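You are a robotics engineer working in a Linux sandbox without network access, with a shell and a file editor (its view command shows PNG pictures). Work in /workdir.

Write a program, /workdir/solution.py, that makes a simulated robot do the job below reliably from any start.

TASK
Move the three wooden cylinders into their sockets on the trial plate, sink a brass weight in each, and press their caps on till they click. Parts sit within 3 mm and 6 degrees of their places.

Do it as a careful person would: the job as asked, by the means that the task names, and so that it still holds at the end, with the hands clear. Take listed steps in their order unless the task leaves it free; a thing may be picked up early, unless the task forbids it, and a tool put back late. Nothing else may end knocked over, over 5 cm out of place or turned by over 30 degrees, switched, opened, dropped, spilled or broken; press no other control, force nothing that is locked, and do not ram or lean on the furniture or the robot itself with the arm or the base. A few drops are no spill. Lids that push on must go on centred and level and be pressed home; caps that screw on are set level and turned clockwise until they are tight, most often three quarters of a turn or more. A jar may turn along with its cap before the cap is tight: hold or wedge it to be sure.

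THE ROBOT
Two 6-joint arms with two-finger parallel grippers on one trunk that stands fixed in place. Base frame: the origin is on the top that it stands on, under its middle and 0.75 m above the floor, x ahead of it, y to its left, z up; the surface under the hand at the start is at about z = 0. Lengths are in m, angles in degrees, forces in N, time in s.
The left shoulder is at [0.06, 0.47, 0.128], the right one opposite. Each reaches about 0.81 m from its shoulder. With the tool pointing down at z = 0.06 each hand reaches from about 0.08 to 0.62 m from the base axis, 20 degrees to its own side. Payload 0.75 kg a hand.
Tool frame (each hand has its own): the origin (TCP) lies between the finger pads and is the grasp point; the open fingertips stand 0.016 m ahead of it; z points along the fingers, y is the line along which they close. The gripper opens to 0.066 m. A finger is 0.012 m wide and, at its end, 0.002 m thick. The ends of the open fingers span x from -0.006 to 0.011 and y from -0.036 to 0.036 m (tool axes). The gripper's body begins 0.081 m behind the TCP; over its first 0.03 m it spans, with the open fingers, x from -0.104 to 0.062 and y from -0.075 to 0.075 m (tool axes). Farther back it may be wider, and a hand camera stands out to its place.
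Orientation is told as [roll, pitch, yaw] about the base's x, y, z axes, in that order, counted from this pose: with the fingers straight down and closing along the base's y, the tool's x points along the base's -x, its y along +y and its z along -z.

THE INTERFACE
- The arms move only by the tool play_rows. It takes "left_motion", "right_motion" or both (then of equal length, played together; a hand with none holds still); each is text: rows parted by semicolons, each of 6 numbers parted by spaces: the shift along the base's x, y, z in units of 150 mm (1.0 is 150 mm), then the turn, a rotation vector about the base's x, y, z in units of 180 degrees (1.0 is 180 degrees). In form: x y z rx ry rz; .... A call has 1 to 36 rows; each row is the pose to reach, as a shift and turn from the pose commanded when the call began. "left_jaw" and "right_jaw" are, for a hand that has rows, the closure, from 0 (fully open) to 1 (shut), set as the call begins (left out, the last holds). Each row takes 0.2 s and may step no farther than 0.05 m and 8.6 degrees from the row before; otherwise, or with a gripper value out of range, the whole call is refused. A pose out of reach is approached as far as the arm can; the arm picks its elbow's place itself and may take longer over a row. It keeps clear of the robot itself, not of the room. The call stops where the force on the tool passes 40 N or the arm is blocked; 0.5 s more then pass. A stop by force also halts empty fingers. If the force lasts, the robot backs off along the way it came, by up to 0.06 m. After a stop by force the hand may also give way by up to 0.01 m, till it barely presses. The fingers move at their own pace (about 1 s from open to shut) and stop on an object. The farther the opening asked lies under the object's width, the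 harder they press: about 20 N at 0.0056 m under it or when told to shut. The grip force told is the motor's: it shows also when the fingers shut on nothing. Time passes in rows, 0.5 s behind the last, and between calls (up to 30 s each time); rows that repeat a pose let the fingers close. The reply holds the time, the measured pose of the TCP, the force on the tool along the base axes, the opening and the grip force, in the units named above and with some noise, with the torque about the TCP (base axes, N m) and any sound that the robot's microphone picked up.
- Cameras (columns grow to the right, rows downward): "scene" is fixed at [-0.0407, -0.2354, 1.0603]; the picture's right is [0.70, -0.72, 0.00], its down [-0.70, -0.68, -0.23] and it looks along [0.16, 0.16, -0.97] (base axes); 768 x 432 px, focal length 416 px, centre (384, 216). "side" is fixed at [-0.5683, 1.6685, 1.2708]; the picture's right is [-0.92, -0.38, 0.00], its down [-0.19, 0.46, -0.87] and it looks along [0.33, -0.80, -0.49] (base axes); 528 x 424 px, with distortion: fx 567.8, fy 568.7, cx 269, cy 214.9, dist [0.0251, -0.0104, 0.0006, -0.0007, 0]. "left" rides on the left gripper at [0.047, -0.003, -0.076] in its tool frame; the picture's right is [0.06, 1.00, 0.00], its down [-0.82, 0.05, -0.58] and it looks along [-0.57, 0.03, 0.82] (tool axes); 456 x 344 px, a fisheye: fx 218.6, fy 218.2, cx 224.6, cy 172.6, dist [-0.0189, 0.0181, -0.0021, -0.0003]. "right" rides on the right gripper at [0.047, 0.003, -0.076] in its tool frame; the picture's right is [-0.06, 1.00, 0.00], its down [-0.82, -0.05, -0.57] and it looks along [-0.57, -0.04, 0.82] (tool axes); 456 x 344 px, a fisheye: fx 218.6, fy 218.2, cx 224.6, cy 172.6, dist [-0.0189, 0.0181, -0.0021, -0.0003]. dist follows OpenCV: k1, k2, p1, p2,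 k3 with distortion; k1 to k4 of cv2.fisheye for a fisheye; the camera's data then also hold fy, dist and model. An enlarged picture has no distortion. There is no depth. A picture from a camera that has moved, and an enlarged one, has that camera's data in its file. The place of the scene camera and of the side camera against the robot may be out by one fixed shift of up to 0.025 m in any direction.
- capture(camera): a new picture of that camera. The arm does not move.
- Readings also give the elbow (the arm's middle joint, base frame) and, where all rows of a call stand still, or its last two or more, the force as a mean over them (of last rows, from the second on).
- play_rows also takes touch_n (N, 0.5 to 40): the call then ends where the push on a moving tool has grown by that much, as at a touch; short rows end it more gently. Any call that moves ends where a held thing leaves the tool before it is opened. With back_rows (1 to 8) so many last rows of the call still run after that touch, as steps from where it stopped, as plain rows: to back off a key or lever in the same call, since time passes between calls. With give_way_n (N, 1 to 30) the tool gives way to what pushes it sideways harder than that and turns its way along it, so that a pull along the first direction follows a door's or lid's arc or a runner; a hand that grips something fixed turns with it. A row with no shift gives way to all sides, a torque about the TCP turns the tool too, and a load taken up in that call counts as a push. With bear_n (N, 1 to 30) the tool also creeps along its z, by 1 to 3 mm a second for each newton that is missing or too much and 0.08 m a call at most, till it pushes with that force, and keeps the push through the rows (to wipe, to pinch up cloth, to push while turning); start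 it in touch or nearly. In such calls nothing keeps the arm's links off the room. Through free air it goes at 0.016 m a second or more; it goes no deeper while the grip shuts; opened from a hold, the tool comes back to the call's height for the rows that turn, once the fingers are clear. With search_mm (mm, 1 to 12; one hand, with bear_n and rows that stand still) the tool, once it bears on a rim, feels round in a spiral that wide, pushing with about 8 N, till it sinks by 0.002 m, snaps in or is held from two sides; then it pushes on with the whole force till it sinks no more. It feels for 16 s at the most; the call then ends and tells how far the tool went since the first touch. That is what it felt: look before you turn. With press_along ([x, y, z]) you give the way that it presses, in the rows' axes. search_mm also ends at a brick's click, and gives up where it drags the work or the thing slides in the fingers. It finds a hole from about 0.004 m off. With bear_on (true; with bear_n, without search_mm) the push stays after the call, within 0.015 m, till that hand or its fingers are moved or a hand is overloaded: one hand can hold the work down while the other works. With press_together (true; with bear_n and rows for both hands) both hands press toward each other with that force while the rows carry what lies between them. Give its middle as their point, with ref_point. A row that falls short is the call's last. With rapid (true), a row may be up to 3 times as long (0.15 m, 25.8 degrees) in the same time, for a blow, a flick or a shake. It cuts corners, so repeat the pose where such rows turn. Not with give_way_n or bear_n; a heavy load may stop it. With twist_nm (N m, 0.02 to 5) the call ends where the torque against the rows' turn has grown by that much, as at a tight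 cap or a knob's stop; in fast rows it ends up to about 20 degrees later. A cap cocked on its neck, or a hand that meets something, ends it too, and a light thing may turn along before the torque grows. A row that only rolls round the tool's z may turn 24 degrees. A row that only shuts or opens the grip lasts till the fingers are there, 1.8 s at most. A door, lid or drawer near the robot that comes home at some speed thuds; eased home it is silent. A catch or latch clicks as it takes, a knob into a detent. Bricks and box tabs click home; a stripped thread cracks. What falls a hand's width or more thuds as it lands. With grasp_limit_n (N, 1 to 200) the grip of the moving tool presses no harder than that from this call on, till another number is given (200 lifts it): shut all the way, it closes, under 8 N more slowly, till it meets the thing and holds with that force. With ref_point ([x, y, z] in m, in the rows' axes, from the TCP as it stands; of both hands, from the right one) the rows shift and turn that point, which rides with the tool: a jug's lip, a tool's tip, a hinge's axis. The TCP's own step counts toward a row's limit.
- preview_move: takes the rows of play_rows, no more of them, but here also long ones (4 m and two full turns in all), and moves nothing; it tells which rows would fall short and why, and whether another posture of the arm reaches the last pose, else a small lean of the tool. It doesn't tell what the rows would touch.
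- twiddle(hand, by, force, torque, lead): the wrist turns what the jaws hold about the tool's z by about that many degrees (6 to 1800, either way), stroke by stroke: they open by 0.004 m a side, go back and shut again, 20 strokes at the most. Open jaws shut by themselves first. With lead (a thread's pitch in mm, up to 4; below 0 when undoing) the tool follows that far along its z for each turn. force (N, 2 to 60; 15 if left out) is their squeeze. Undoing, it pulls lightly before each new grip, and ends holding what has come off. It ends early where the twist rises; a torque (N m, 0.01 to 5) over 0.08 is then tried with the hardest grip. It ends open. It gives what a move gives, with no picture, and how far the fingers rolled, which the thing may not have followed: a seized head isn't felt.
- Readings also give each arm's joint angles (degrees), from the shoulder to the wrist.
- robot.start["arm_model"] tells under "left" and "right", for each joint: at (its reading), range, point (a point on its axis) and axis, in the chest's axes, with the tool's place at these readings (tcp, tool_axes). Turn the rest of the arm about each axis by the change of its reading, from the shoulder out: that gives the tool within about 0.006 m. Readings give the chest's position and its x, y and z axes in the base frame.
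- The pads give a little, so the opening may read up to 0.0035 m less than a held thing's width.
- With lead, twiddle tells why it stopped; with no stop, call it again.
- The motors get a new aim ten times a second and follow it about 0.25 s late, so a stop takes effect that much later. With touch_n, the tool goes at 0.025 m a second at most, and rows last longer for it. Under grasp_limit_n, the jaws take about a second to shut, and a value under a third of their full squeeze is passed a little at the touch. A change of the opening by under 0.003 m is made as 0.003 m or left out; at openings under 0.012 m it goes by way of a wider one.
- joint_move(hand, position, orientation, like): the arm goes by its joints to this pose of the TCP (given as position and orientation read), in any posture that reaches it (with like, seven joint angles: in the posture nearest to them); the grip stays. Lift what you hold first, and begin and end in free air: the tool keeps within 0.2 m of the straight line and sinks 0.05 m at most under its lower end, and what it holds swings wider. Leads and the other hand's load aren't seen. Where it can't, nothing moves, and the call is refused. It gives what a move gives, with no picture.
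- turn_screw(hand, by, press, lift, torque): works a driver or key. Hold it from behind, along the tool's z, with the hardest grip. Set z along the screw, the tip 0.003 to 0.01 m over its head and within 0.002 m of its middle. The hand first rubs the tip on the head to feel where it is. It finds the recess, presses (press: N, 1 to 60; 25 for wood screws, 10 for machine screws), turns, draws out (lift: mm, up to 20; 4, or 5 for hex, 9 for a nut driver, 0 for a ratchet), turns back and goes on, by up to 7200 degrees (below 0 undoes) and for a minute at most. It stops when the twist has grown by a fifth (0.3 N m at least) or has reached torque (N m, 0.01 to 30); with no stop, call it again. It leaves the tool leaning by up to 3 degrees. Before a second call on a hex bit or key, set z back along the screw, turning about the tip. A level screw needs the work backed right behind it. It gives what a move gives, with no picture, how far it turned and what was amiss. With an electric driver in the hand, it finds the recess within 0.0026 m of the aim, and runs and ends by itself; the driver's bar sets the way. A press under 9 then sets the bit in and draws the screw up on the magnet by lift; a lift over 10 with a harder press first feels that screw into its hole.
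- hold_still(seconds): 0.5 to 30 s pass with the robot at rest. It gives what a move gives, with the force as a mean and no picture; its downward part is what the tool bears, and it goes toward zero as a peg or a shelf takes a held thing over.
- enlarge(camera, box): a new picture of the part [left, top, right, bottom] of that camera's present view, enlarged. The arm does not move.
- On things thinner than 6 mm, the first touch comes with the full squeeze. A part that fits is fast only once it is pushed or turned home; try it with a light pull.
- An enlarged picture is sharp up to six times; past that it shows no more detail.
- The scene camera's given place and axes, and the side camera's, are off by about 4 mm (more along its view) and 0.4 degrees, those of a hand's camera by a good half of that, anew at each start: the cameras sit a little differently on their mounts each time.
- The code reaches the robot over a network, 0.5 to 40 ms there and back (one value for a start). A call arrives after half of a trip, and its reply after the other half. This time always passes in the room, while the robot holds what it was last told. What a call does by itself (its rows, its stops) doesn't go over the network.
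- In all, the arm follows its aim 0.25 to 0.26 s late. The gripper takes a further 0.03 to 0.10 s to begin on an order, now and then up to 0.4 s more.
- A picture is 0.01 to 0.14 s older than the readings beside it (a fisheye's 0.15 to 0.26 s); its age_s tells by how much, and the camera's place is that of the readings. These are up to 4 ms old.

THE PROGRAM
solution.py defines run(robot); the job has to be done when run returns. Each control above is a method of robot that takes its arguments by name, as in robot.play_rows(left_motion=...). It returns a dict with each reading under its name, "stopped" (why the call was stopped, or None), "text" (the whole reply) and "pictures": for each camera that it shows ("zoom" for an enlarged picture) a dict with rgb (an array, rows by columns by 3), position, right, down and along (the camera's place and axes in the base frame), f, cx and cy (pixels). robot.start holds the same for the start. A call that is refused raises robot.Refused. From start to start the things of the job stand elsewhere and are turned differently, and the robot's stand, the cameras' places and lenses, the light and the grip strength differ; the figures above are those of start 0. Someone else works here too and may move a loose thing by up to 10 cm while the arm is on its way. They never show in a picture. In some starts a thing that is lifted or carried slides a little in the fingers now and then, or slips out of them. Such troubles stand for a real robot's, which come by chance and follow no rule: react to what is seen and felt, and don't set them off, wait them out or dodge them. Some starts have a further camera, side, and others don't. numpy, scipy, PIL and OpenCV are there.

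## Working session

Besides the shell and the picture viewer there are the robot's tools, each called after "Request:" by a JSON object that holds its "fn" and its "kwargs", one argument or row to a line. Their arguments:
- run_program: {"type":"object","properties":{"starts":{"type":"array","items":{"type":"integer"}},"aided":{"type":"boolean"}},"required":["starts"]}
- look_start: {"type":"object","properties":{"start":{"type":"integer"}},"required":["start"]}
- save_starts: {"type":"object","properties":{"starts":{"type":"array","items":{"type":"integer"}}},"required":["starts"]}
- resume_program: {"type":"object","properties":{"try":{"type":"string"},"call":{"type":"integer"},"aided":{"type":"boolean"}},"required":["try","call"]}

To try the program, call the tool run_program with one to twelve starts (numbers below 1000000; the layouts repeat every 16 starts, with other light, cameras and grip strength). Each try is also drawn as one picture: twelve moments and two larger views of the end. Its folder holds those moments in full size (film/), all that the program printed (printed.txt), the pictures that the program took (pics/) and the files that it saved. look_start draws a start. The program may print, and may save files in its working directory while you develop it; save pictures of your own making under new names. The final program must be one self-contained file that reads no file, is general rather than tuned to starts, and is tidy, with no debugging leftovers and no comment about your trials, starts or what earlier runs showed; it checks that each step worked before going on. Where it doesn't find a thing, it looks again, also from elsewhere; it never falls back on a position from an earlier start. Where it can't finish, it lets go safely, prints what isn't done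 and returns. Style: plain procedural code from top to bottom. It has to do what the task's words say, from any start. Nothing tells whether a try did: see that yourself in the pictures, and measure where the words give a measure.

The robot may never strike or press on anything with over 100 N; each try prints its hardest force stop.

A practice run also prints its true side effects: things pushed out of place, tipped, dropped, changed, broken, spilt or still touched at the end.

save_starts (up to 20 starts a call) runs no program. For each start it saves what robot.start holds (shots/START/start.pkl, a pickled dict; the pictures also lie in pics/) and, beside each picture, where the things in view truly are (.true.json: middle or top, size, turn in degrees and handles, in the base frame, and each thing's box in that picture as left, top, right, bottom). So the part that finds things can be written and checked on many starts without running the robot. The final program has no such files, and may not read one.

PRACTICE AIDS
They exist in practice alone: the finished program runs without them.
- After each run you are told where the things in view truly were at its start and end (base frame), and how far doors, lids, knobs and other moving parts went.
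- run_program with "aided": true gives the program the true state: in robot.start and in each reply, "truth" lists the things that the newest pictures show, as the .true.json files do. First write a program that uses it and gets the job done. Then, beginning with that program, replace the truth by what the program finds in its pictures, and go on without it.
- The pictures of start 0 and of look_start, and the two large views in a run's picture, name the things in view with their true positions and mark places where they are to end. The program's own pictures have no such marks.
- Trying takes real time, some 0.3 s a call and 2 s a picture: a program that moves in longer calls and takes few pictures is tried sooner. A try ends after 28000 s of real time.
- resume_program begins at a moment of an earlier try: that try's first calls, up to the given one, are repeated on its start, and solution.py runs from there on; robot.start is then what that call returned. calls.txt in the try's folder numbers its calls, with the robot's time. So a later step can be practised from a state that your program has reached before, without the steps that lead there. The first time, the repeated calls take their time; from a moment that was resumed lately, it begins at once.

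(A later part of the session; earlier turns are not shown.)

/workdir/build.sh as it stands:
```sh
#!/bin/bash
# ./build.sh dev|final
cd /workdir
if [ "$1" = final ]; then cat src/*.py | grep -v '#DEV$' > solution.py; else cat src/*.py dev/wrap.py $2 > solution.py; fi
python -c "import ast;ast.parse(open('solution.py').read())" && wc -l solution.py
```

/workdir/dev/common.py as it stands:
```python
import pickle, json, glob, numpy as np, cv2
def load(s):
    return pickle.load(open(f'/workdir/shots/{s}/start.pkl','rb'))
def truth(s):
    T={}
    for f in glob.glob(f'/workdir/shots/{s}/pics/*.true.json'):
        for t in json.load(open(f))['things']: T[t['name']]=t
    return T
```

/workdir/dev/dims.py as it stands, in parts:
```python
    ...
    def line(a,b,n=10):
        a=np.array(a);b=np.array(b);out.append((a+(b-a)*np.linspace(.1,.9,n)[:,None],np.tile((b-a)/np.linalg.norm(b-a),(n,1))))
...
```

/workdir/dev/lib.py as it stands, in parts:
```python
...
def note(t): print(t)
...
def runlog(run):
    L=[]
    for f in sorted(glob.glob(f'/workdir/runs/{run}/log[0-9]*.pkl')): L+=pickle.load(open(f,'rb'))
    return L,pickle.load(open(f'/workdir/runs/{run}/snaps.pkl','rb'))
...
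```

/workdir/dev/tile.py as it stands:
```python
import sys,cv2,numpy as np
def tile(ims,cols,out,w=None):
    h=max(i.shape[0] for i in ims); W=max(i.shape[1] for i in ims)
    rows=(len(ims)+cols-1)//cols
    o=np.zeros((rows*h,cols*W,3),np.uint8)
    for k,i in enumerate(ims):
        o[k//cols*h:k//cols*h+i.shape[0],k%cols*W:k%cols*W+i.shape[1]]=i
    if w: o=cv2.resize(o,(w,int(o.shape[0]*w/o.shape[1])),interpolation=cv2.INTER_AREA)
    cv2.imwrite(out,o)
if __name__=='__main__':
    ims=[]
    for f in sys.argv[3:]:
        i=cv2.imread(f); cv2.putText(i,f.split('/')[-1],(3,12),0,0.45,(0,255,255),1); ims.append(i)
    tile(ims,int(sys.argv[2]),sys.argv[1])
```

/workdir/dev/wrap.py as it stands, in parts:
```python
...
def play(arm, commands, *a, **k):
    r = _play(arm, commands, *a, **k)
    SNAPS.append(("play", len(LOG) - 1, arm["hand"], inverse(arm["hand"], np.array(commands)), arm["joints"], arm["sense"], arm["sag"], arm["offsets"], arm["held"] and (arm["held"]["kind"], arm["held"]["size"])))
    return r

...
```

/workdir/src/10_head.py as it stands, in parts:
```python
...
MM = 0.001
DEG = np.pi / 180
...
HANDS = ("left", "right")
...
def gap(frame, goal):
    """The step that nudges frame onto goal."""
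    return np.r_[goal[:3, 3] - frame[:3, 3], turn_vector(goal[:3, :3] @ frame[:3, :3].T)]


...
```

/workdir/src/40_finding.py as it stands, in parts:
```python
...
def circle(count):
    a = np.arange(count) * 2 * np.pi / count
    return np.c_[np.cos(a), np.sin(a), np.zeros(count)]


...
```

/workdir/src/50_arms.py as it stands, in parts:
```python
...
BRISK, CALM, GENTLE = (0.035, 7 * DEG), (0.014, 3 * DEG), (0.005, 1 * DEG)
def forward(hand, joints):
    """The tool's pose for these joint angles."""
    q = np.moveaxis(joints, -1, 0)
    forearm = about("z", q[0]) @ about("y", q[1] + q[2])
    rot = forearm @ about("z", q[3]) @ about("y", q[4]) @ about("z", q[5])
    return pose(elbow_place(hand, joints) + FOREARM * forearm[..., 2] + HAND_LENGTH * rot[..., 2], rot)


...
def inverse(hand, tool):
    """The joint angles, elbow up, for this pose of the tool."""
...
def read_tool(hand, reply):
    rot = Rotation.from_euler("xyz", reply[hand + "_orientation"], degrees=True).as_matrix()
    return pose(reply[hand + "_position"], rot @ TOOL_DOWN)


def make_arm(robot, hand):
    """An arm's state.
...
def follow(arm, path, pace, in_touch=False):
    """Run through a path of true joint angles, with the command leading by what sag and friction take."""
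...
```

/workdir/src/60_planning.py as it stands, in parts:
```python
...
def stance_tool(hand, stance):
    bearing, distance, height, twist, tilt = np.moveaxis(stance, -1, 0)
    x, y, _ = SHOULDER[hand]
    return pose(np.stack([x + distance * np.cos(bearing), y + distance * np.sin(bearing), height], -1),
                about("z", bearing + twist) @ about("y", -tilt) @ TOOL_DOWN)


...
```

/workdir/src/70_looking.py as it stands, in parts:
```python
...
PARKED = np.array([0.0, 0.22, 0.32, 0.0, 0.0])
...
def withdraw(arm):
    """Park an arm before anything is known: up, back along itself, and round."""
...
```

```bash
cd /workdir && cat runs/008_*/notes.txt | cut -d']' -f2-
```

```text
 all B1.5 n1 same0 mean [ 0.69  0.23  0.46 -0.77 -0.46  0.84] std [0.06 0.08 0.17 0.11 0.18 0.2 ] after [ 0.02  0.05  0.09  0.1  -0.04  0.01]
 all B2.5 n1 same0 mean [ 0.54  0.32  0.42 -0.78 -0.47  0.78] std [0.09 0.11 0.15 0.06 0.13 0.11] after [ 0.03 -0.01  0.15  0.08 -0.14  0.12]
 Traceback (most recent call last):
  File "solution.py", line 1263, in run
    _run(proxy)
    ~~~~^^^^^^^
  File "solution.py", line 1294, in _run
)
    ~~~~^^^^^^^^^^^^^^^^^^^^^^^^^^^^^^^
  File "solution.py", line 1247, in play
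    r = _play(arm, commands, *a, **k)
  File "solution.py", line 637, in play
.play_rows(**options)
  File "solution.py", line 1255, in f
    r = getattr(robot, name)(**k)
           ~~~~~~~~~~~~^^
)
Refused: row 1 steps farther than a row can; nothing moved

 END real 30 cpu 0
 all B1.5 n1 same0 mean [ 0.6   0.06  0.39 -0.81 -0.35  0.71] std [0.22 0.19 0.27 0.12 0.2  0.24] after [ 0.05 -0.    0.1  -0.03 -0.1   0.15]
 all B2.5 n1 same0 mean [ 0.27  0.45  0.04 -0.69 -0.36  0.5 ] std [0.14 0.23 0.45 0.12 0.3  0.16] after [ 0.09  0.05  0.11 -0.02 -0.16  0.09]
 Traceback (most recent call last):
  File "solution.py", line 1263, in run
    _run(proxy)
    ~~~~^^^^^^^
  File "solution.py", line 1294, in _run
)
    ~~~~^^^^^^^^^^^^^^^^^^^^^^^^^^^^^^^
  File "solution.py", line 1247, in play
    r = _play(arm, commands, *a, **k)
  File "solution.py", line 637, in play
.play_rows(**options)
  File "solution.py", line 1255, in f
    r = getattr(robot, name)(**k)
           ~~~~~~~~~~~~^^
)
Refused: row 1 steps farther than a row can; nothing moved

 END real 33 cpu 0
 all B1.5 n1 same0 mean [ 0.5   0.47 -0.32 -0.4   0.11  0.5 ] std [0.11 0.12 0.19 0.1  0.12 0.11] after [ 0.08 -0.02  0.21 -0.03 -0.2   0.18]
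 all B2.5 n1 same0 mean [ 0.34  0.4  -0.24 -0.4   0.1   0.52] std [0.08 0.13 0.23 0.09 0.23 0.17] after [-0.06 -0.03  0.19  0.11 -0.16 -0.07]
 Traceback (most recent call last):
  File "solution.py", line 1263, in run
    _run(proxy)
    ~~~~^^^^^^^
  File "solution.py", line 1294, in _run
)
    ~~~~^^^^^^^^^^^^^^^^^^^^^^^^^^^^^^^
  File "solution.py", line 1247, in play
    r = _play(arm, commands, *a, **k)
  File "solution.py", line 637, in play
.play_rows(**options)
  File "solution.py", line 1255, in f
    r = getattr(robot, name)(**k)
           ~~~~~~~~~~~~^^
)
Refused: row 1 steps farther than a row can; nothing moved

 END real 33 cpu 0
```

```bash
cd /workdir/dev && cat > t8.py <<'EOF'
from lib import *
L,S=runlog(sys.argv[1]);a,b=int(sys.argv[2]),int(sys.argv[3])
P=[s for s in S if s[0]=='play' and a<=s[1]<=b];ref=P[-1][4]
def jac(h,q):
    f=forward(h,q+1e-5*np.eye(7,6));return np.array([gap(f[6],x) for x in f[:6]]).T/1e-5
for s in P:
    r=L[s[1]][2];h=s[2];tau=jac(h,s[4]).T@np.r_[r[h+'_contact_force'],r[h+'_ft_torque']]
    print(s[1],r['time'],'cmd',(s[3][-1]-ref)/DEG,'lag',(s[3][-1]-s[4])/DEG,'tau',tau)
EOF
python t8.py 008_start12 20 37;  python t8.py 008_start6 24 37
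```

```text
20 22.1 cmd [ 0.37  0.15  0.38 -0.9  -0.51  0.51] lag [ 0.7   0.12  0.65 -1.04 -0.75  0.75] tau [-0.25 -1.45 -1.15 -0.22 -0.04 -0.08]
21 22.8 cmd [-2.34 -2.15 -1.96 -3.66  2.25 -2.22] lag [ 0.39 -1.27  0.12 -1.49 -0.52  0.59] tau [-0.06  1.81  1.04  0.16 -0.19  0.1 ]
22 23.5 cmd [ 0.16  0.35  0.54 -1.16 -0.25  0.28] lag [ 0.61  0.1   0.76 -0.84 -0.72  0.69] tau [ 0.18 -1.41 -1.5  -0.06 -0.36 -0.11]
23 24.2 cmd [-2.24 -2.43 -2.09 -3.44  1.99 -2.22] lag [ 0.24 -1.15 -0.24 -1.17 -0.44  0.43] tau [ 0.24  1.82  1.2   0.26 -0.08  0.1 ]
24 24.9 cmd [ 0.26  0.07  0.41 -0.94 -0.51  0.28] lag [ 0.65  0.28  0.51 -0.86 -0.62  0.95] tau [-0.3  -1.67 -1.46 -0.29 -0.19 -0.09]
25 25.7 cmd [-2.21 -2.41 -2.24 -3.52  2.02 -1.97] lag [ 0.31 -1.04 -0.47 -1.41 -0.24  0.42] tau [0.17 1.57 1.12 0.25 0.01 0.11]
26 26.4 cmd [ 0.29  0.09  0.26 -1.02 -0.48  0.53] lag [ 0.42  0.35  0.34 -0.78 -0.32  0.82] tau [ 0.21 -1.32 -1.16 -0.08 -0.16 -0.13]
27 27.2 cmd [-2.29 -2.11 -2.13 -3.71  2.15 -1.87] lag [ 0.12 -0.93 -0.33 -1.11 -0.15  0.08] tau [0.33 2.06 1.55 0.29 0.09 0.1 ]
28 27.9 cmd [ 0.21  0.39  0.37 -1.21 -0.35  0.63] lag [ 0.49  0.38  0.31 -0.68 -0.48  0.94] tau [ 0.5  -0.98 -1.    0.08 -0.18 -0.1 ]
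29 28.6 cmd [-2.2  -2.1  -2.07 -3.58  2.15 -1.84] lag [ 0.13 -0.94 -0.51 -1.1  -0.01  0.22] tau [-0.33  1.63  1.23  0.    0.04  0.11]
30 29.3 cmd [ 0.3   0.4   0.43 -1.08 -0.35  0.66] lag [ 0.62  0.27  0.42 -0.81 -0.52  0.74] tau [ 0.05 -1.53 -1.46 -0.11 -0.25 -0.12]
31 30.2 cmd [-1.99 -2.3  -1.97 -3.56  2.11 -1.93] lag [ 0.47 -1.19 -0.01 -1.44 -0.39  0.52] tau [ 0.14  2.07  1.34  0.16 -0.09  0.03]
32 30.9 cmd [ 0.51  0.2   0.53 -1.06 -0.39  0.57] lag [ 0.56  0.34  0.4  -0.78 -0.4   0.69] tau [ 0.22 -1.08 -0.93 -0.04 -0.13 -0.1 ]
33 31.6 cmd [-2.21 -2.19 -1.99 -3.38  1.95 -1.95] lag [ 0.14 -1.09 -0.21 -1.19 -0.38  0.07] tau [0.38 1.5  1.24 0.35 0.12 0.1 ]
34 32.3 cmd [ 0.29  0.31  0.51 -0.88 -0.55  0.55] lag [ 0.41  0.49  0.23 -0.7  -0.36  0.64] tau [-0.44 -1.07 -1.   -0.36 -0.14 -0.1 ]
35 33.0 cmd [-2.   -2.1  -2.27 -3.41  2.29 -1.86] lag [ 0.19 -1.06 -0.15 -1.3  -0.5   0.13] tau [ 0.2   1.7   1.07  0.26 -0.09  0.13]
36 33.7 cmd [ 0.5   0.4   0.23 -0.91 -0.21  0.64] lag [ 0.53  0.39  0.38 -0.83 -0.35  0.76] tau [-0.23 -1.02 -0.96 -0.24 -0.17 -0.1 ]
37 34.5 cmd [ 0.5   0.4   0.23 -0.91 -0.21  0.64] lag [ 0.5   0.4   0.23 -0.91 -0.21  0.64] tau [-0.28 -1.07 -0.95 -0.25 -0.09 -0.09]
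24 25.1 cmd [-0.06  0.31 -0.64 -0.78 -0.09 -0.15] lag [ 0.33  0.22  0.56 -0.7  -0.7   0.52] tau [-0.15 -1.11 -1.17 -0.21 -0.21 -0.14]
25 25.8 cmd [-2.53 -2.17 -3.29 -3.36  2.44 -2.4 ] lag [ 0.17 -1.25 -0.1  -1.19 -0.39  0.07] tau [0.26 1.97 1.5  0.29 0.07 0.09]
26 26.5 cmd [-0.03  0.33 -0.79 -0.86 -0.06  0.1 ] lag [ 0.04  0.3  -0.01 -0.63 -0.32  0.44] tau [-0.02 -1.47 -1.5  -0.17 -0.33 -0.13]
27 27.2 cmd [-2.61 -1.88 -3.18 -3.55  2.57 -2.3 ] lag [-0.04 -1.46 -0.15 -1.15 -0.41 -0.35] tau [0.06 1.84 1.54 0.22 0.16 0.12]
28 27.9 cmd [-0.11  0.62 -0.68 -1.05  0.07  0.2 ] lag [ 0.24  0.11  0.49 -0.49 -0.39  0.38] tau [ 0.15 -1.22 -1.34 -0.1  -0.32 -0.12]
29 28.7 cmd [-2.52 -1.87 -3.12 -3.42  2.56 -2.27] lag [ 0.15 -0.91 -0.74 -1.26 -0.22 -0.13] tau [-0.01  1.68  1.5   0.19  0.22  0.14]
30 29.4 cmd [-0.02  0.63 -0.62 -0.92  0.06  0.23] lag [ 0.52  0.44  0.39 -0.84 -0.86  0.84] tau [ 0.27 -1.79 -1.92 -0.05 -0.46 -0.17]
31 30.1 cmd [-2.31 -2.07 -3.02 -3.4   2.53 -2.36] lag [ 0.01 -0.41 -1.18 -1.15 -0.2  -0.17] tau [-0.19  1.55  1.21  0.14  0.06  0.16]
32 30.8 cmd [ 0.19  0.43 -0.52 -0.9   0.03  0.14] lag [ 0.25  0.85 -0.43 -0.86 -0.08  0.5 ] tau [-0.07 -1.31 -1.39 -0.21 -0.31 -0.12]
33 31.7 cmd [-2.53 -1.96 -3.04 -3.22  2.36 -2.38] lag [ 0.26 -0.58 -1.23 -1.24 -0.06  0.18] tau [-0.1   2.03  1.61  0.06  0.09  0.08]
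34 32.5 cmd [-0.03  0.54 -0.54 -0.72 -0.14  0.12] lag [ 0.42  0.6  -0.32 -0.62 -0.11  0.64] tau [-0.31 -1.21 -1.21 -0.31 -0.21 -0.16]
35 33.2 cmd [-2.32 -1.87 -3.32 -3.25  2.71 -2.29] lag [ 0.18 -0.68 -1.52 -1.27  0.38 -0.21] tau [0.01 1.48 1.18 0.16 0.05 0.13]
36 33.9 cmd [ 0.18  0.63 -0.82 -0.75  0.21  0.21] lag [ 0.27  0.68 -0.71 -0.77  0.05  0.3 ] tau [-0.2  -1.55 -1.69 -0.28 -0.4  -0.15]
37 34.6 cmd [ 0.18  0.63 -0.82 -0.75  0.21  0.21] lag [ 0.18  0.63 -0.82 -0.75  0.21  0.21] tau [-0.29 -1.7  -1.42 -0.26 -0.11 -0.11]
```

```bash
cd /workdir/dev && cat > t9.py <<'EOF'
from lib import *
X=[];Y=[]
for run in ('008_start6','008_start12','008_start7'):
    L,S=runlog(run)
    for lo,hi in ((6,22),(22,38)):
        rows=np.array([[float(x) for x in L[i][1]['right_motion'].split(';')[-1].split()] for i in range(lo,hi)])
        T=[read_tool('right',L[i][2]) for i in range(lo,hi)]
        for k in range(3,len(T)-2):
            d=gap(T[k-2],T[k])/np.repeat([.15,np.pi],3)
            X.append(rows[k-1:k+1]);Y.append(d-rows[k]-rows[k-1])
X=np.array(X);Y=np.array(Y);print(Y.std(0)*np.repeat([150,180],3))
for x,y in list(zip(X,Y))[11:22]: print(x[1]*np.repeat([150,180],3),y*np.repeat([150,180],3))
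for sl in (slice(0,3),slice(3,6)):
    res=[]
    for q in np.geomspace(0.0005,0.03,20000):
        e=(np.round(X/q)*q-X).sum(1)[:,sl];res.append((np.corrcoef(e.ravel(),Y[:,sl].ravel())[0,1],q))
    print(sorted(res)[-3:])
EOF
python t9.py
```

```text
[1.09 0.96 1.05 0.16 0.14 0.19]
[ 16.72 -22.93  32.81  -0.02  -3.94  -0.62] [ 1.91  0.51  0.79  0.17 -0.1   0.23]
[-16.4   23.18 -32.12   0.08   3.85   0.4 ] [-1.82  0.75 -2.49 -0.12  0.02  0.2 ]
[ 17.34 -24.04  29.19  -0.6   -3.62  -0.6 ] [-0.94  1.16 -1.86 -0.16  0.21 -0.22]
[-16.49  23.06 -32.16   0.08   3.83   0.39] [ 2.55  0.08  1.47  0.1  -0.24 -0.24]
[ 15.55 -22.37  31.77  -0.03  -3.69  -0.3 ] [-0.76 -2.39  0.78  0.15 -0.05  0.05]
[-16.56  22.99 -32.13   0.07   3.83   0.38] [-0.9  -2.52  1.56 -0.02  0.36  0.2 ]
[ 14.95 -22.37  33.01   0.04  -3.9   -0.09] [-1.99 -1.31  1.12 -0.02 -0.13  0.09]
[-16.58  22.95 -32.1    0.06   3.83   0.38] [-2.07  0.72 -1.21  0.35 -0.17 -0.07]
[ 17.88 -22.96  31.49   0.1   -3.76  -0.55] [ 1.6  -0.49 -1.39 -0.03  0.07  0.1 ]
[-16.57  22.98 -32.11   0.07   3.84   0.37] [ 2.09 -0.71 -1.28 -0.31 -0.1  -0.04]
[ 15.39 -22.16  32.81  -0.19  -3.74  -0.28] [ 0.08  1.19 -2.2   0.1   0.04 -0.28]
[(np.float64(0.23084548883673525), np.float64(0.0008059587363492681)), (np.float64(0.233406252975258), np.float64(0.0027868883909468747)), (np.float64(0.23862341517834776), np.float64(0.002784037087575727))]
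[(np.float64(0.15621572346721357), np.float64(0.0005630396364169405)), (np.float64(0.15624137873101085), np.float64(0.0005631549178943479)), (np.float64(0.15626671994977134), np.float64(0.0005632702229754561))]
```

```bash
cd /workdir/dev && sed -i '/^for x,y in/,$d' t9.py && cat >> t9.py <<'EOF'
Y=Y.reshape(6,-1,6)
print(Y.std(1)*np.repeat([150,180],3))
for lag in (1,2,3,4): print(lag,(Y[:,lag:]*Y[:,:-lag]).mean((0,1))/(Y*Y).mean((0,1)))
print(np.corrcoef(Y.reshape(-1,6).T))
EOF
python t9.py
```

```text
[1.09 0.96 1.05 0.16 0.14 0.19]
[[1.53 1.43 1.29 0.15 0.1  0.23]
 [1.68 1.27 1.5  0.17 0.17 0.18]
 [0.56 0.4  0.68 0.19 0.15 0.17]
 [0.83 0.58 0.7  0.12 0.18 0.13]
 [0.73 0.65 0.83 0.07 0.1  0.14]
 [0.62 0.88 0.89 0.19 0.09 0.24]]
1 [ 0.08  0.21  0.28 -0.05 -0.02  0.01]
2 [-0.28 -0.3  -0.38 -0.48 -0.48 -0.51]
3 [-0.03  0.04 -0.26  0.04  0.16  0.02]
4 [-0.26 -0.15 -0.24  0.2  -0.14 -0.18]
[[ 1.   -0.35  0.03 -0.05  0.08 -0.07]
 [-0.35  1.   -0.25  0.08 -0.26 -0.11]
 [ 0.03 -0.25  1.    0.17  0.01  0.16]
 [-0.05  0.08  0.17  1.    0.01 -0.01]
 [ 0.08 -0.26  0.01  0.01  1.    0.01]
 [-0.07 -0.11  0.16 -0.01  0.01  1.  ]]
```

```bash
cd /workdir && cat > dev/exp2.py <<'EOF'

def _run(robot):
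    job = {"robot": robot, "arms": {hand: make_arm(robot, hand) for hand in HANDS}}
    for arm in job["arms"].values():
        withdraw(arm)
    arm = job["arms"]["right"]
    st = np.array([50 * DEG, 0.43, 0.25, 0, 10 * DEG])
    follow(arm, inverse("right", stance_tool("right", np.linspace(PARKED, st, 20))), BRISK)
    q0 = inverse("right", arm["command"])
    sg = np.array([1, 1, 1, 1, -1, 1.0])
    G = forward("right", q0)
    B = lambda b: forward("right", q0 - sg * b * DEG)
    tests = {"two calls 0.15": [[B(.15)], [G]], "two calls 0.5": [[B(.5)], [G]], "two calls 2.5": [[B(2.5)], [G]],
             "two calls 2.5 slow": [[B(b) for b in (.5, 1, 1.5, 2, 2.5)], [B(b) for b in (2, 1.5, 1, .5, 0)]],
             "one call 2.5": [[B(2.5), B(2.5), G]], "one call 2.5 slow": [[B(b) for b in (1.2, 2.5, 2.5, 2, 1.5, 1, .5, 0)]],
             "hold": [[G, G]]}
    for name, calls in tests.items():
        P = []
        for k in range(14):
            for rows in calls:
                play(arm, rows)
            P.append(gap(G, forward("right", arm["joints"])) / np.repeat([MM, DEG], 3))
        P = np.array(P)
        note(f"{name}: step std {np.diff(P[1:], axis=0).std(0).round(2)} x {P[:, 0].round(1)}")
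EOF
./build.sh dev dev/exp2.py
```

```text
1296 solution.py
```

Request:
{"fn": "run_program", "kwargs": {
  "starts": [6,7],
  "aided": true
}}

```text
start 6: the program ran to its end; ended at 173 s after 157 calls; force stops 0; side effects: none; picture: runs/009_start6/film.png
truly, at the start (base frame, m): tall wooden cylinder middle [0.132, -0.021, 0.09], turned -130.0 degrees; large brass weight middle [0.418, 0.042, 0.026], turned 149.0 degrees; medium wooden cylinder middle [0.405, 0.167, 0.075], turned 179.0 degrees; medium brass weight middle [0.158, -0.306, 0.026], turned -130.0 degrees; short wooden cylinder middle [0.068, 0.121, 0.06], turned 158.0 degrees; small brass weight middle [0.337, -0.218, 0.026], turned -109.0 degrees; large cylinder cap middle [0.438, -0.171, 0.016], turned -25.0 degrees; medium cylinder cap middle [0.287, 0.341, 0.016], turned -135.0 degrees; small cylinder cap middle [0.342, -0.482, 0.016], turned -36.0 degrees; leaflet middle [0.6, -0.005, 0.133], turned -91.0 degrees
truly, at the end (base frame, m): tall wooden cylinder middle [0.132, -0.021, 0.09], turned -130.0 degrees; large brass weight middle [0.418, 0.042, 0.026], turned 149.0 degrees; medium wooden cylinder middle [0.405, 0.167, 0.075], turned 179.0 degrees; medium brass weight middle [0.158, -0.306, 0.026], turned -130.0 degrees; short wooden cylinder middle [0.068, 0.121, 0.06], turned 158.0 degrees; small brass weight middle [0.337, -0.218, 0.026], turned -109.0 degrees; large cylinder cap middle [0.438, -0.171, 0.016], turned -25.0 degrees; medium cylinder cap middle [0.287, 0.341, 0.016], turned -135.0 degrees; small cylinder cap middle [0.342, -0.482, 0.016], turned -36.0 degrees; leaflet middle [0.6, -0.005, 0.133], turned -91.0 degrees
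[157 173s] END real 136 cpu 0

start 7: the program ran to its end; ended at 171 s after 157 calls; force stops 0; side effects: none; picture: runs/009_start7/film.png
truly, at the start (base frame, m): tall wooden cylinder middle [0.325, -0.448, 0.09], turned 11.0 degrees; large brass weight middle [0.24, 0.168, 0.026], turned -110.0 degrees; medium wooden cylinder middle [0.423, 0.215, 0.075], turned 23.0 degrees; medium brass weight middle [0.148, 0.035, 0.026], turned -24.0 degrees; short wooden cylinder middle [0.172, 0.341, 0.06], turned 49.0 degrees; small brass weight middle [0.279, -0.319, 0.026], turned -107.0 degrees; large cylinder cap middle [0.338, -0.335, 0.016], turned 169.0 degrees; medium cylinder cap middle [0.451, 0.024, 0.016], turned -67.0 degrees; small cylinder cap middle [0.153, -0.266, 0.016], turned -180.0 degrees; leaflet middle [0.596, -0.027, 0.133], turned -90.0 degrees
truly, at the end (base frame, m): tall wooden cylinder middle [0.325, -0.448, 0.09], turned 11.0 degrees; large brass weight middle [0.24, 0.168, 0.026], turned -110.0 degrees; medium wooden cylinder middle [0.423, 0.215, 0.075], turned 23.0 degrees; medium brass weight middle [0.148, 0.035, 0.026], turned -24.0 degrees; short wooden cylinder middle [0.172, 0.341, 0.06], turned 49.0 degrees; small brass weight middle [0.279, -0.319, 0.026], turned -107.0 degrees; large cylinder cap middle [0.338, -0.335, 0.016], turned 169.0 degrees; medium cylinder cap middle [0.451, 0.024, 0.016], turned -67.0 degrees; small cylinder cap middle [0.153, -0.266, 0.016], turned -180.0 degrees; leaflet middle [0.596, -0.027, 0.133], turned -90.0 degrees
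[157 171s] END real 137 cpu 0
```

```bash
cd /workdir && cat runs/009_*/notes.txt | cut -d']' -f2-
```

```text
 two calls 0.15: step std [0.32 0.3  0.41 0.1  0.08 0.03] x [-1.4 -0.6 -1.4 -0.8 -0.8 -0.9 -0.8 -0.4 -0.5 -0.4 -0.5 -0.4 -0.4 -0.3]
 two calls 0.5: step std [0.87 0.93 0.66 0.22 0.2  0.05] x [-0.1  0.9  0.1  1.   0.9  0.6 -0.  -0.1 -0.1  0.6 -0.4  1.6  0.7 -0.3]
 two calls 2.5: step std [2.55 1.9  1.63 0.18 0.12 0.1 ] x [ 2.1  1.7 -3.1 -3.1 -3.  -4.8  1.7  2.4  0.1 -0.3 -0.2  1.7  1.8  1.7]
 two calls 2.5 slow: step std [1.18 1.31 0.6  0.22 0.11 0.12] x [ 2.4  1.1  2.5 -0.1 -0.8 -0.6  0.6  2.1  0.9  1.  -0.4 -0.2 -0.1  0.5]
 one call 2.5: step std [1.68 1.69 2.47 0.22 0.09 0.19] x [-0.9 -2.  -0.5 -1.9  0.7  2.1  0.6 -0.7  2.2  1.4  0.5  1.9  3.2  1.1]
 one call 2.5 slow: step std [1.11 1.69 1.12 0.23 0.14 0.1 ] x [ 0.7  0.8  0.5  0.4  1.1  0.5 -0.7 -0.3  1.9  2.2  0.5  0.6  1.5 -0.4]
 hold: step std [0.1  0.04 0.08 0.03 0.03 0.  ] x [-0.6 -0.7 -0.7 -0.9 -0.9 -1.  -1.1 -1.1 -1.2 -1.2 -1.2 -1.3 -1.1 -1.2]
 END real 136 cpu 0
 two calls 0.15: step std [0.15 0.19 0.24 0.05 0.04 0.03] x [-0.2  0.   0.   0.2  0.4  0.1  0.   0.2  0.3  0.4  0.4  0.3  0.4  0.3]
 two calls 0.5: step std [0.76 0.62 0.42 0.18 0.16 0.19] x [1.4 0.5 1.6 0.6 0.5 0.8 0.7 0.5 1.6 0.6 0.8 1.5 0.3 1. ]
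 two calls 2.5: step std [0.73 0.64 0.61 0.18 0.15 0.27] x [0.5 0.7 0.  1.1 1.4 0.2 0.2 1.1 0.3 0.5 0.5 1.1 0.  0.2]
 two calls 2.5 slow: step std [0.72 0.75 0.4  0.19 0.14 0.16] x [ 1.3  1.8  1.   1.2  1.9  1.3  1.  -0.1  1.5  1.6  1.7  1.6  0.7  1. ]
 one call 2.5: step std [0.39 0.66 0.88 0.13 0.14 0.04] x [0.5 0.8 0.7 0.6 1.  1.1 1.3 1.3 1.8 1.4 1.4 1.2 0.7 1.7]
 one call 2.5 slow: step std [0.36 0.34 0.59 0.14 0.07 0.19] x [1.2 0.8 1.  0.8 1.2 1.4 0.8 1.5 1.2 1.  1.  1.5 1.4 1.8]
 hold: step std [0.1  0.09 0.16 0.03 0.02 0.  ] x [2.  1.9 1.8 1.4 1.4 1.3 1.2 1.2 1.2 1.1 1.1 1.  0.9 0.8]
 END real 137 cpu 0
```

```bash
cd /workdir && cat > dev/exp3.py <<'EOF'

def _run(robot):
    job = {"robot": robot, "arms": {hand: make_arm(robot, hand) for hand in HANDS}}
    for arm in job["arms"].values():
        withdraw(arm)
    arm = job["arms"]["right"]
    st = np.array([50 * DEG, 0.43, 0.25, 0, 10 * DEG])
    follow(arm, inverse("right", stance_tool("right", np.linspace(PARKED, st, 20))), BRISK)
    q0 = inverse("right", arm["command"])
    sg = np.array([1, 1, -1, 1, 1, 1.0])
    for b in np.r_[np.arange(0, 1, .1), np.arange(1, -1, -.08), np.arange(-1, 1, .08), np.arange(1, -1, -.04), np.arange(-1, 1, .04)]:
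        play(arm, [forward("right", q0 + sg * b * DEG)])
EOF
./build.sh dev dev/exp3.py
```

```text
1284 solution.py
```

Request:
{"fn": "run_program", "kwargs": {
  "starts": [6,7,21],
  "aided": true
}}

```text
start 6: the program ran to its end; ended at 126 s after 163 calls; force stops 0; side effects: none; picture: runs/010_start6/film.png
truly, at the start (base frame, m): tall wooden cylinder middle [0.132, -0.021, 0.09], turned -130.0 degrees; large brass weight middle [0.418, 0.042, 0.026], turned 149.0 degrees; medium wooden cylinder middle [0.405, 0.167, 0.075], turned 179.0 degrees; medium brass weight middle [0.158, -0.306, 0.026], turned -130.0 degrees; short wooden cylinder middle [0.068, 0.121, 0.06], turned 158.0 degrees; small brass weight middle [0.337, -0.218, 0.026], turned -109.0 degrees; large cylinder cap middle [0.438, -0.171, 0.016], turned -25.0 degrees; medium cylinder cap middle [0.287, 0.341, 0.016], turned -135.0 degrees; small cylinder cap middle [0.342, -0.482, 0.016], turned -36.0 degrees; leaflet middle [0.6, -0.005, 0.133], turned -91.0 degrees
truly, at the end (base frame, m): tall wooden cylinder middle [0.132, -0.021, 0.09], turned -130.0 degrees; large brass weight middle [0.418, 0.042, 0.026], turned 149.0 degrees; medium wooden cylinder middle [0.405, 0.167, 0.075], turned 179.0 degrees; medium brass weight middle [0.158, -0.306, 0.026], turned -130.0 degrees; short wooden cylinder middle [0.068, 0.121, 0.06], turned 158.0 degrees; small brass weight middle [0.337, -0.218, 0.026], turned -109.0 degrees; large cylinder cap middle [0.438, -0.171, 0.016], turned -25.0 degrees; medium cylinder cap middle [0.287, 0.341, 0.016], turned -135.0 degrees; small cylinder cap middle [0.342, -0.482, 0.016], turned -36.0 degrees; leaflet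 middle [0.6, -0.005, 0.133], turned -91.0 degrees
[163 126s] END real 107 cpu 0

start 7: the program ran to its end; ended at 125 s after 163 calls; force stops 0; side effects: none; picture: runs/010_start7/film.png
truly, at the start (base frame, m): tall wooden cylinder middle [0.325, -0.448, 0.09], turned 11.0 degrees; large brass weight middle [0.24, 0.168, 0.026], turned -110.0 degrees; medium wooden cylinder middle [0.423, 0.215, 0.075], turned 23.0 degrees; medium brass weight middle [0.148, 0.035, 0.026], turned -24.0 degrees; short wooden cylinder middle [0.172, 0.341, 0.06], turned 49.0 degrees; small brass weight middle [0.279, -0.319, 0.026], turned -107.0 degrees; large cylinder cap middle [0.338, -0.335, 0.016], turned 169.0 degrees; medium cylinder cap middle [0.451, 0.024, 0.016], turned -67.0 degrees; small cylinder cap middle [0.153, -0.266, 0.016], turned -180.0 degrees; leaflet middle [0.596, -0.027, 0.133], turned -90.0 degrees
truly, at the end (base frame, m): tall wooden cylinder middle [0.325, -0.448, 0.09], turned 11.0 degrees; large brass weight middle [0.24, 0.168, 0.026], turned -110.0 degrees; medium wooden cylinder middle [0.423, 0.215, 0.075], turned 23.0 degrees; medium brass weight middle [0.148, 0.035, 0.026], turned -24.0 degrees; short wooden cylinder middle [0.172, 0.341, 0.06], turned 49.0 degrees; small brass weight middle [0.279, -0.319, 0.026], turned -107.0 degrees; large cylinder cap middle [0.338, -0.335, 0.016], turned 169.0 degrees; medium cylinder cap middle [0.451, 0.024, 0.016], turned -67.0 degrees; small cylinder cap middle [0.153, -0.266, 0.016], turned -180.0 degrees; leaflet middle [0.596, -0.027, 0.133], turned -90.0 degrees
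[163 125s] END real 104 cpu 0

start 21: the program ran to its end; ended at 125 s after 163 calls; force stops 0; side effects: none; picture: runs/010_start21/film.png
truly, at the start (base frame, m): tall wooden cylinder middle [0.242, -0.399, 0.09], turned 3.0 degrees; large brass weight middle [0.265, 0.219, 0.026], turned 24.0 degrees; medium wooden cylinder middle [0.173, -0.024, 0.075], turned 127.0 degrees; medium brass weight middle [0.281, -0.266, 0.026], turned 167.0 degrees; short wooden cylinder middle [0.392, 0.113, 0.06], turned -100.0 degrees; small brass weight middle [0.31, -0.308, 0.026], turned 109.0 degrees; large cylinder cap middle [0.412, -0.35, 0.016], turned 165.0 degrees; medium cylinder cap middle [0.422, 0.024, 0.016], turned 109.0 degrees; small cylinder cap middle [0.451, -0.175, 0.016], turned 4.0 degrees; notebook middle [0.605, 0.43, 0.007], turned -84.0 degrees; oil can middle [0.645, 0.67, 0.093], turned -75.0 degrees; leaflet middle [0.611, -0.053, 0.133], turned -89.0 degrees; scrap tray middle [0.335, 0.83, 0.013], turned -90.0 degrees
truly, at the end (base frame, m): tall wooden cylinder middle [0.242, -0.399, 0.09], turned 3.0 degrees; large brass weight middle [0.265, 0.219, 0.026], turned 24.0 degrees; medium wooden cylinder middle [0.173, -0.024, 0.075], turned 127.0 degrees; medium brass weight middle [0.281, -0.266, 0.026], turned 167.0 degrees; short wooden cylinder middle [0.392, 0.113, 0.06], turned -100.0 degrees; small brass weight middle [0.31, -0.308, 0.026], turned 109.0 degrees; large cylinder cap middle [0.412, -0.35, 0.016], turned 165.0 degrees; medium cylinder cap middle [0.422, 0.024, 0.016], turned 109.0 degrees; small cylinder cap middle [0.451, -0.175, 0.016], turned 4.0 degrees; leaflet middle [0.611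, -0.053, 0.133], turned -89.0 degrees
[163 125s] END real 100 cpu 0
```

```bash
cd /workdir/dev && cat > t10.py <<'EOF'
from lib import *
ims=[]
for run in ('010_start6','010_start7','010_start21'):
    L,S=runlog(run);P=[s for s in S if s[0]=='play'][-160:]
    C=np.array([s[3][-1] for s in P])/DEG;Q=np.array([s[4] for s in P])/DEG
    for j in range(5):
        o=np.full((260,280,3),255,'u1');c=C[:,j]-C[0,j];q=Q[:,j]-Q[:,j].mean()
        for g in (-1,-.5,0,.5,1):
            cv2.line(o,(int(140+g*120),0),(int(140+g*120),260),(220,220,220));cv2.line(o,(0,int(130+g*120)),(280,int(130+g*120)),(220,220,220))
        for k in range(160): cv2.circle(o,(int(140+c[k]*120),int(130-q[k]*120)),2,(0,0,255) if k<60 else (255,0,0),-1)
        ims.append(o)
tile(ims,5,'../tmp/o.png')
EOF
python t10.py
```

```text
(no output)
```

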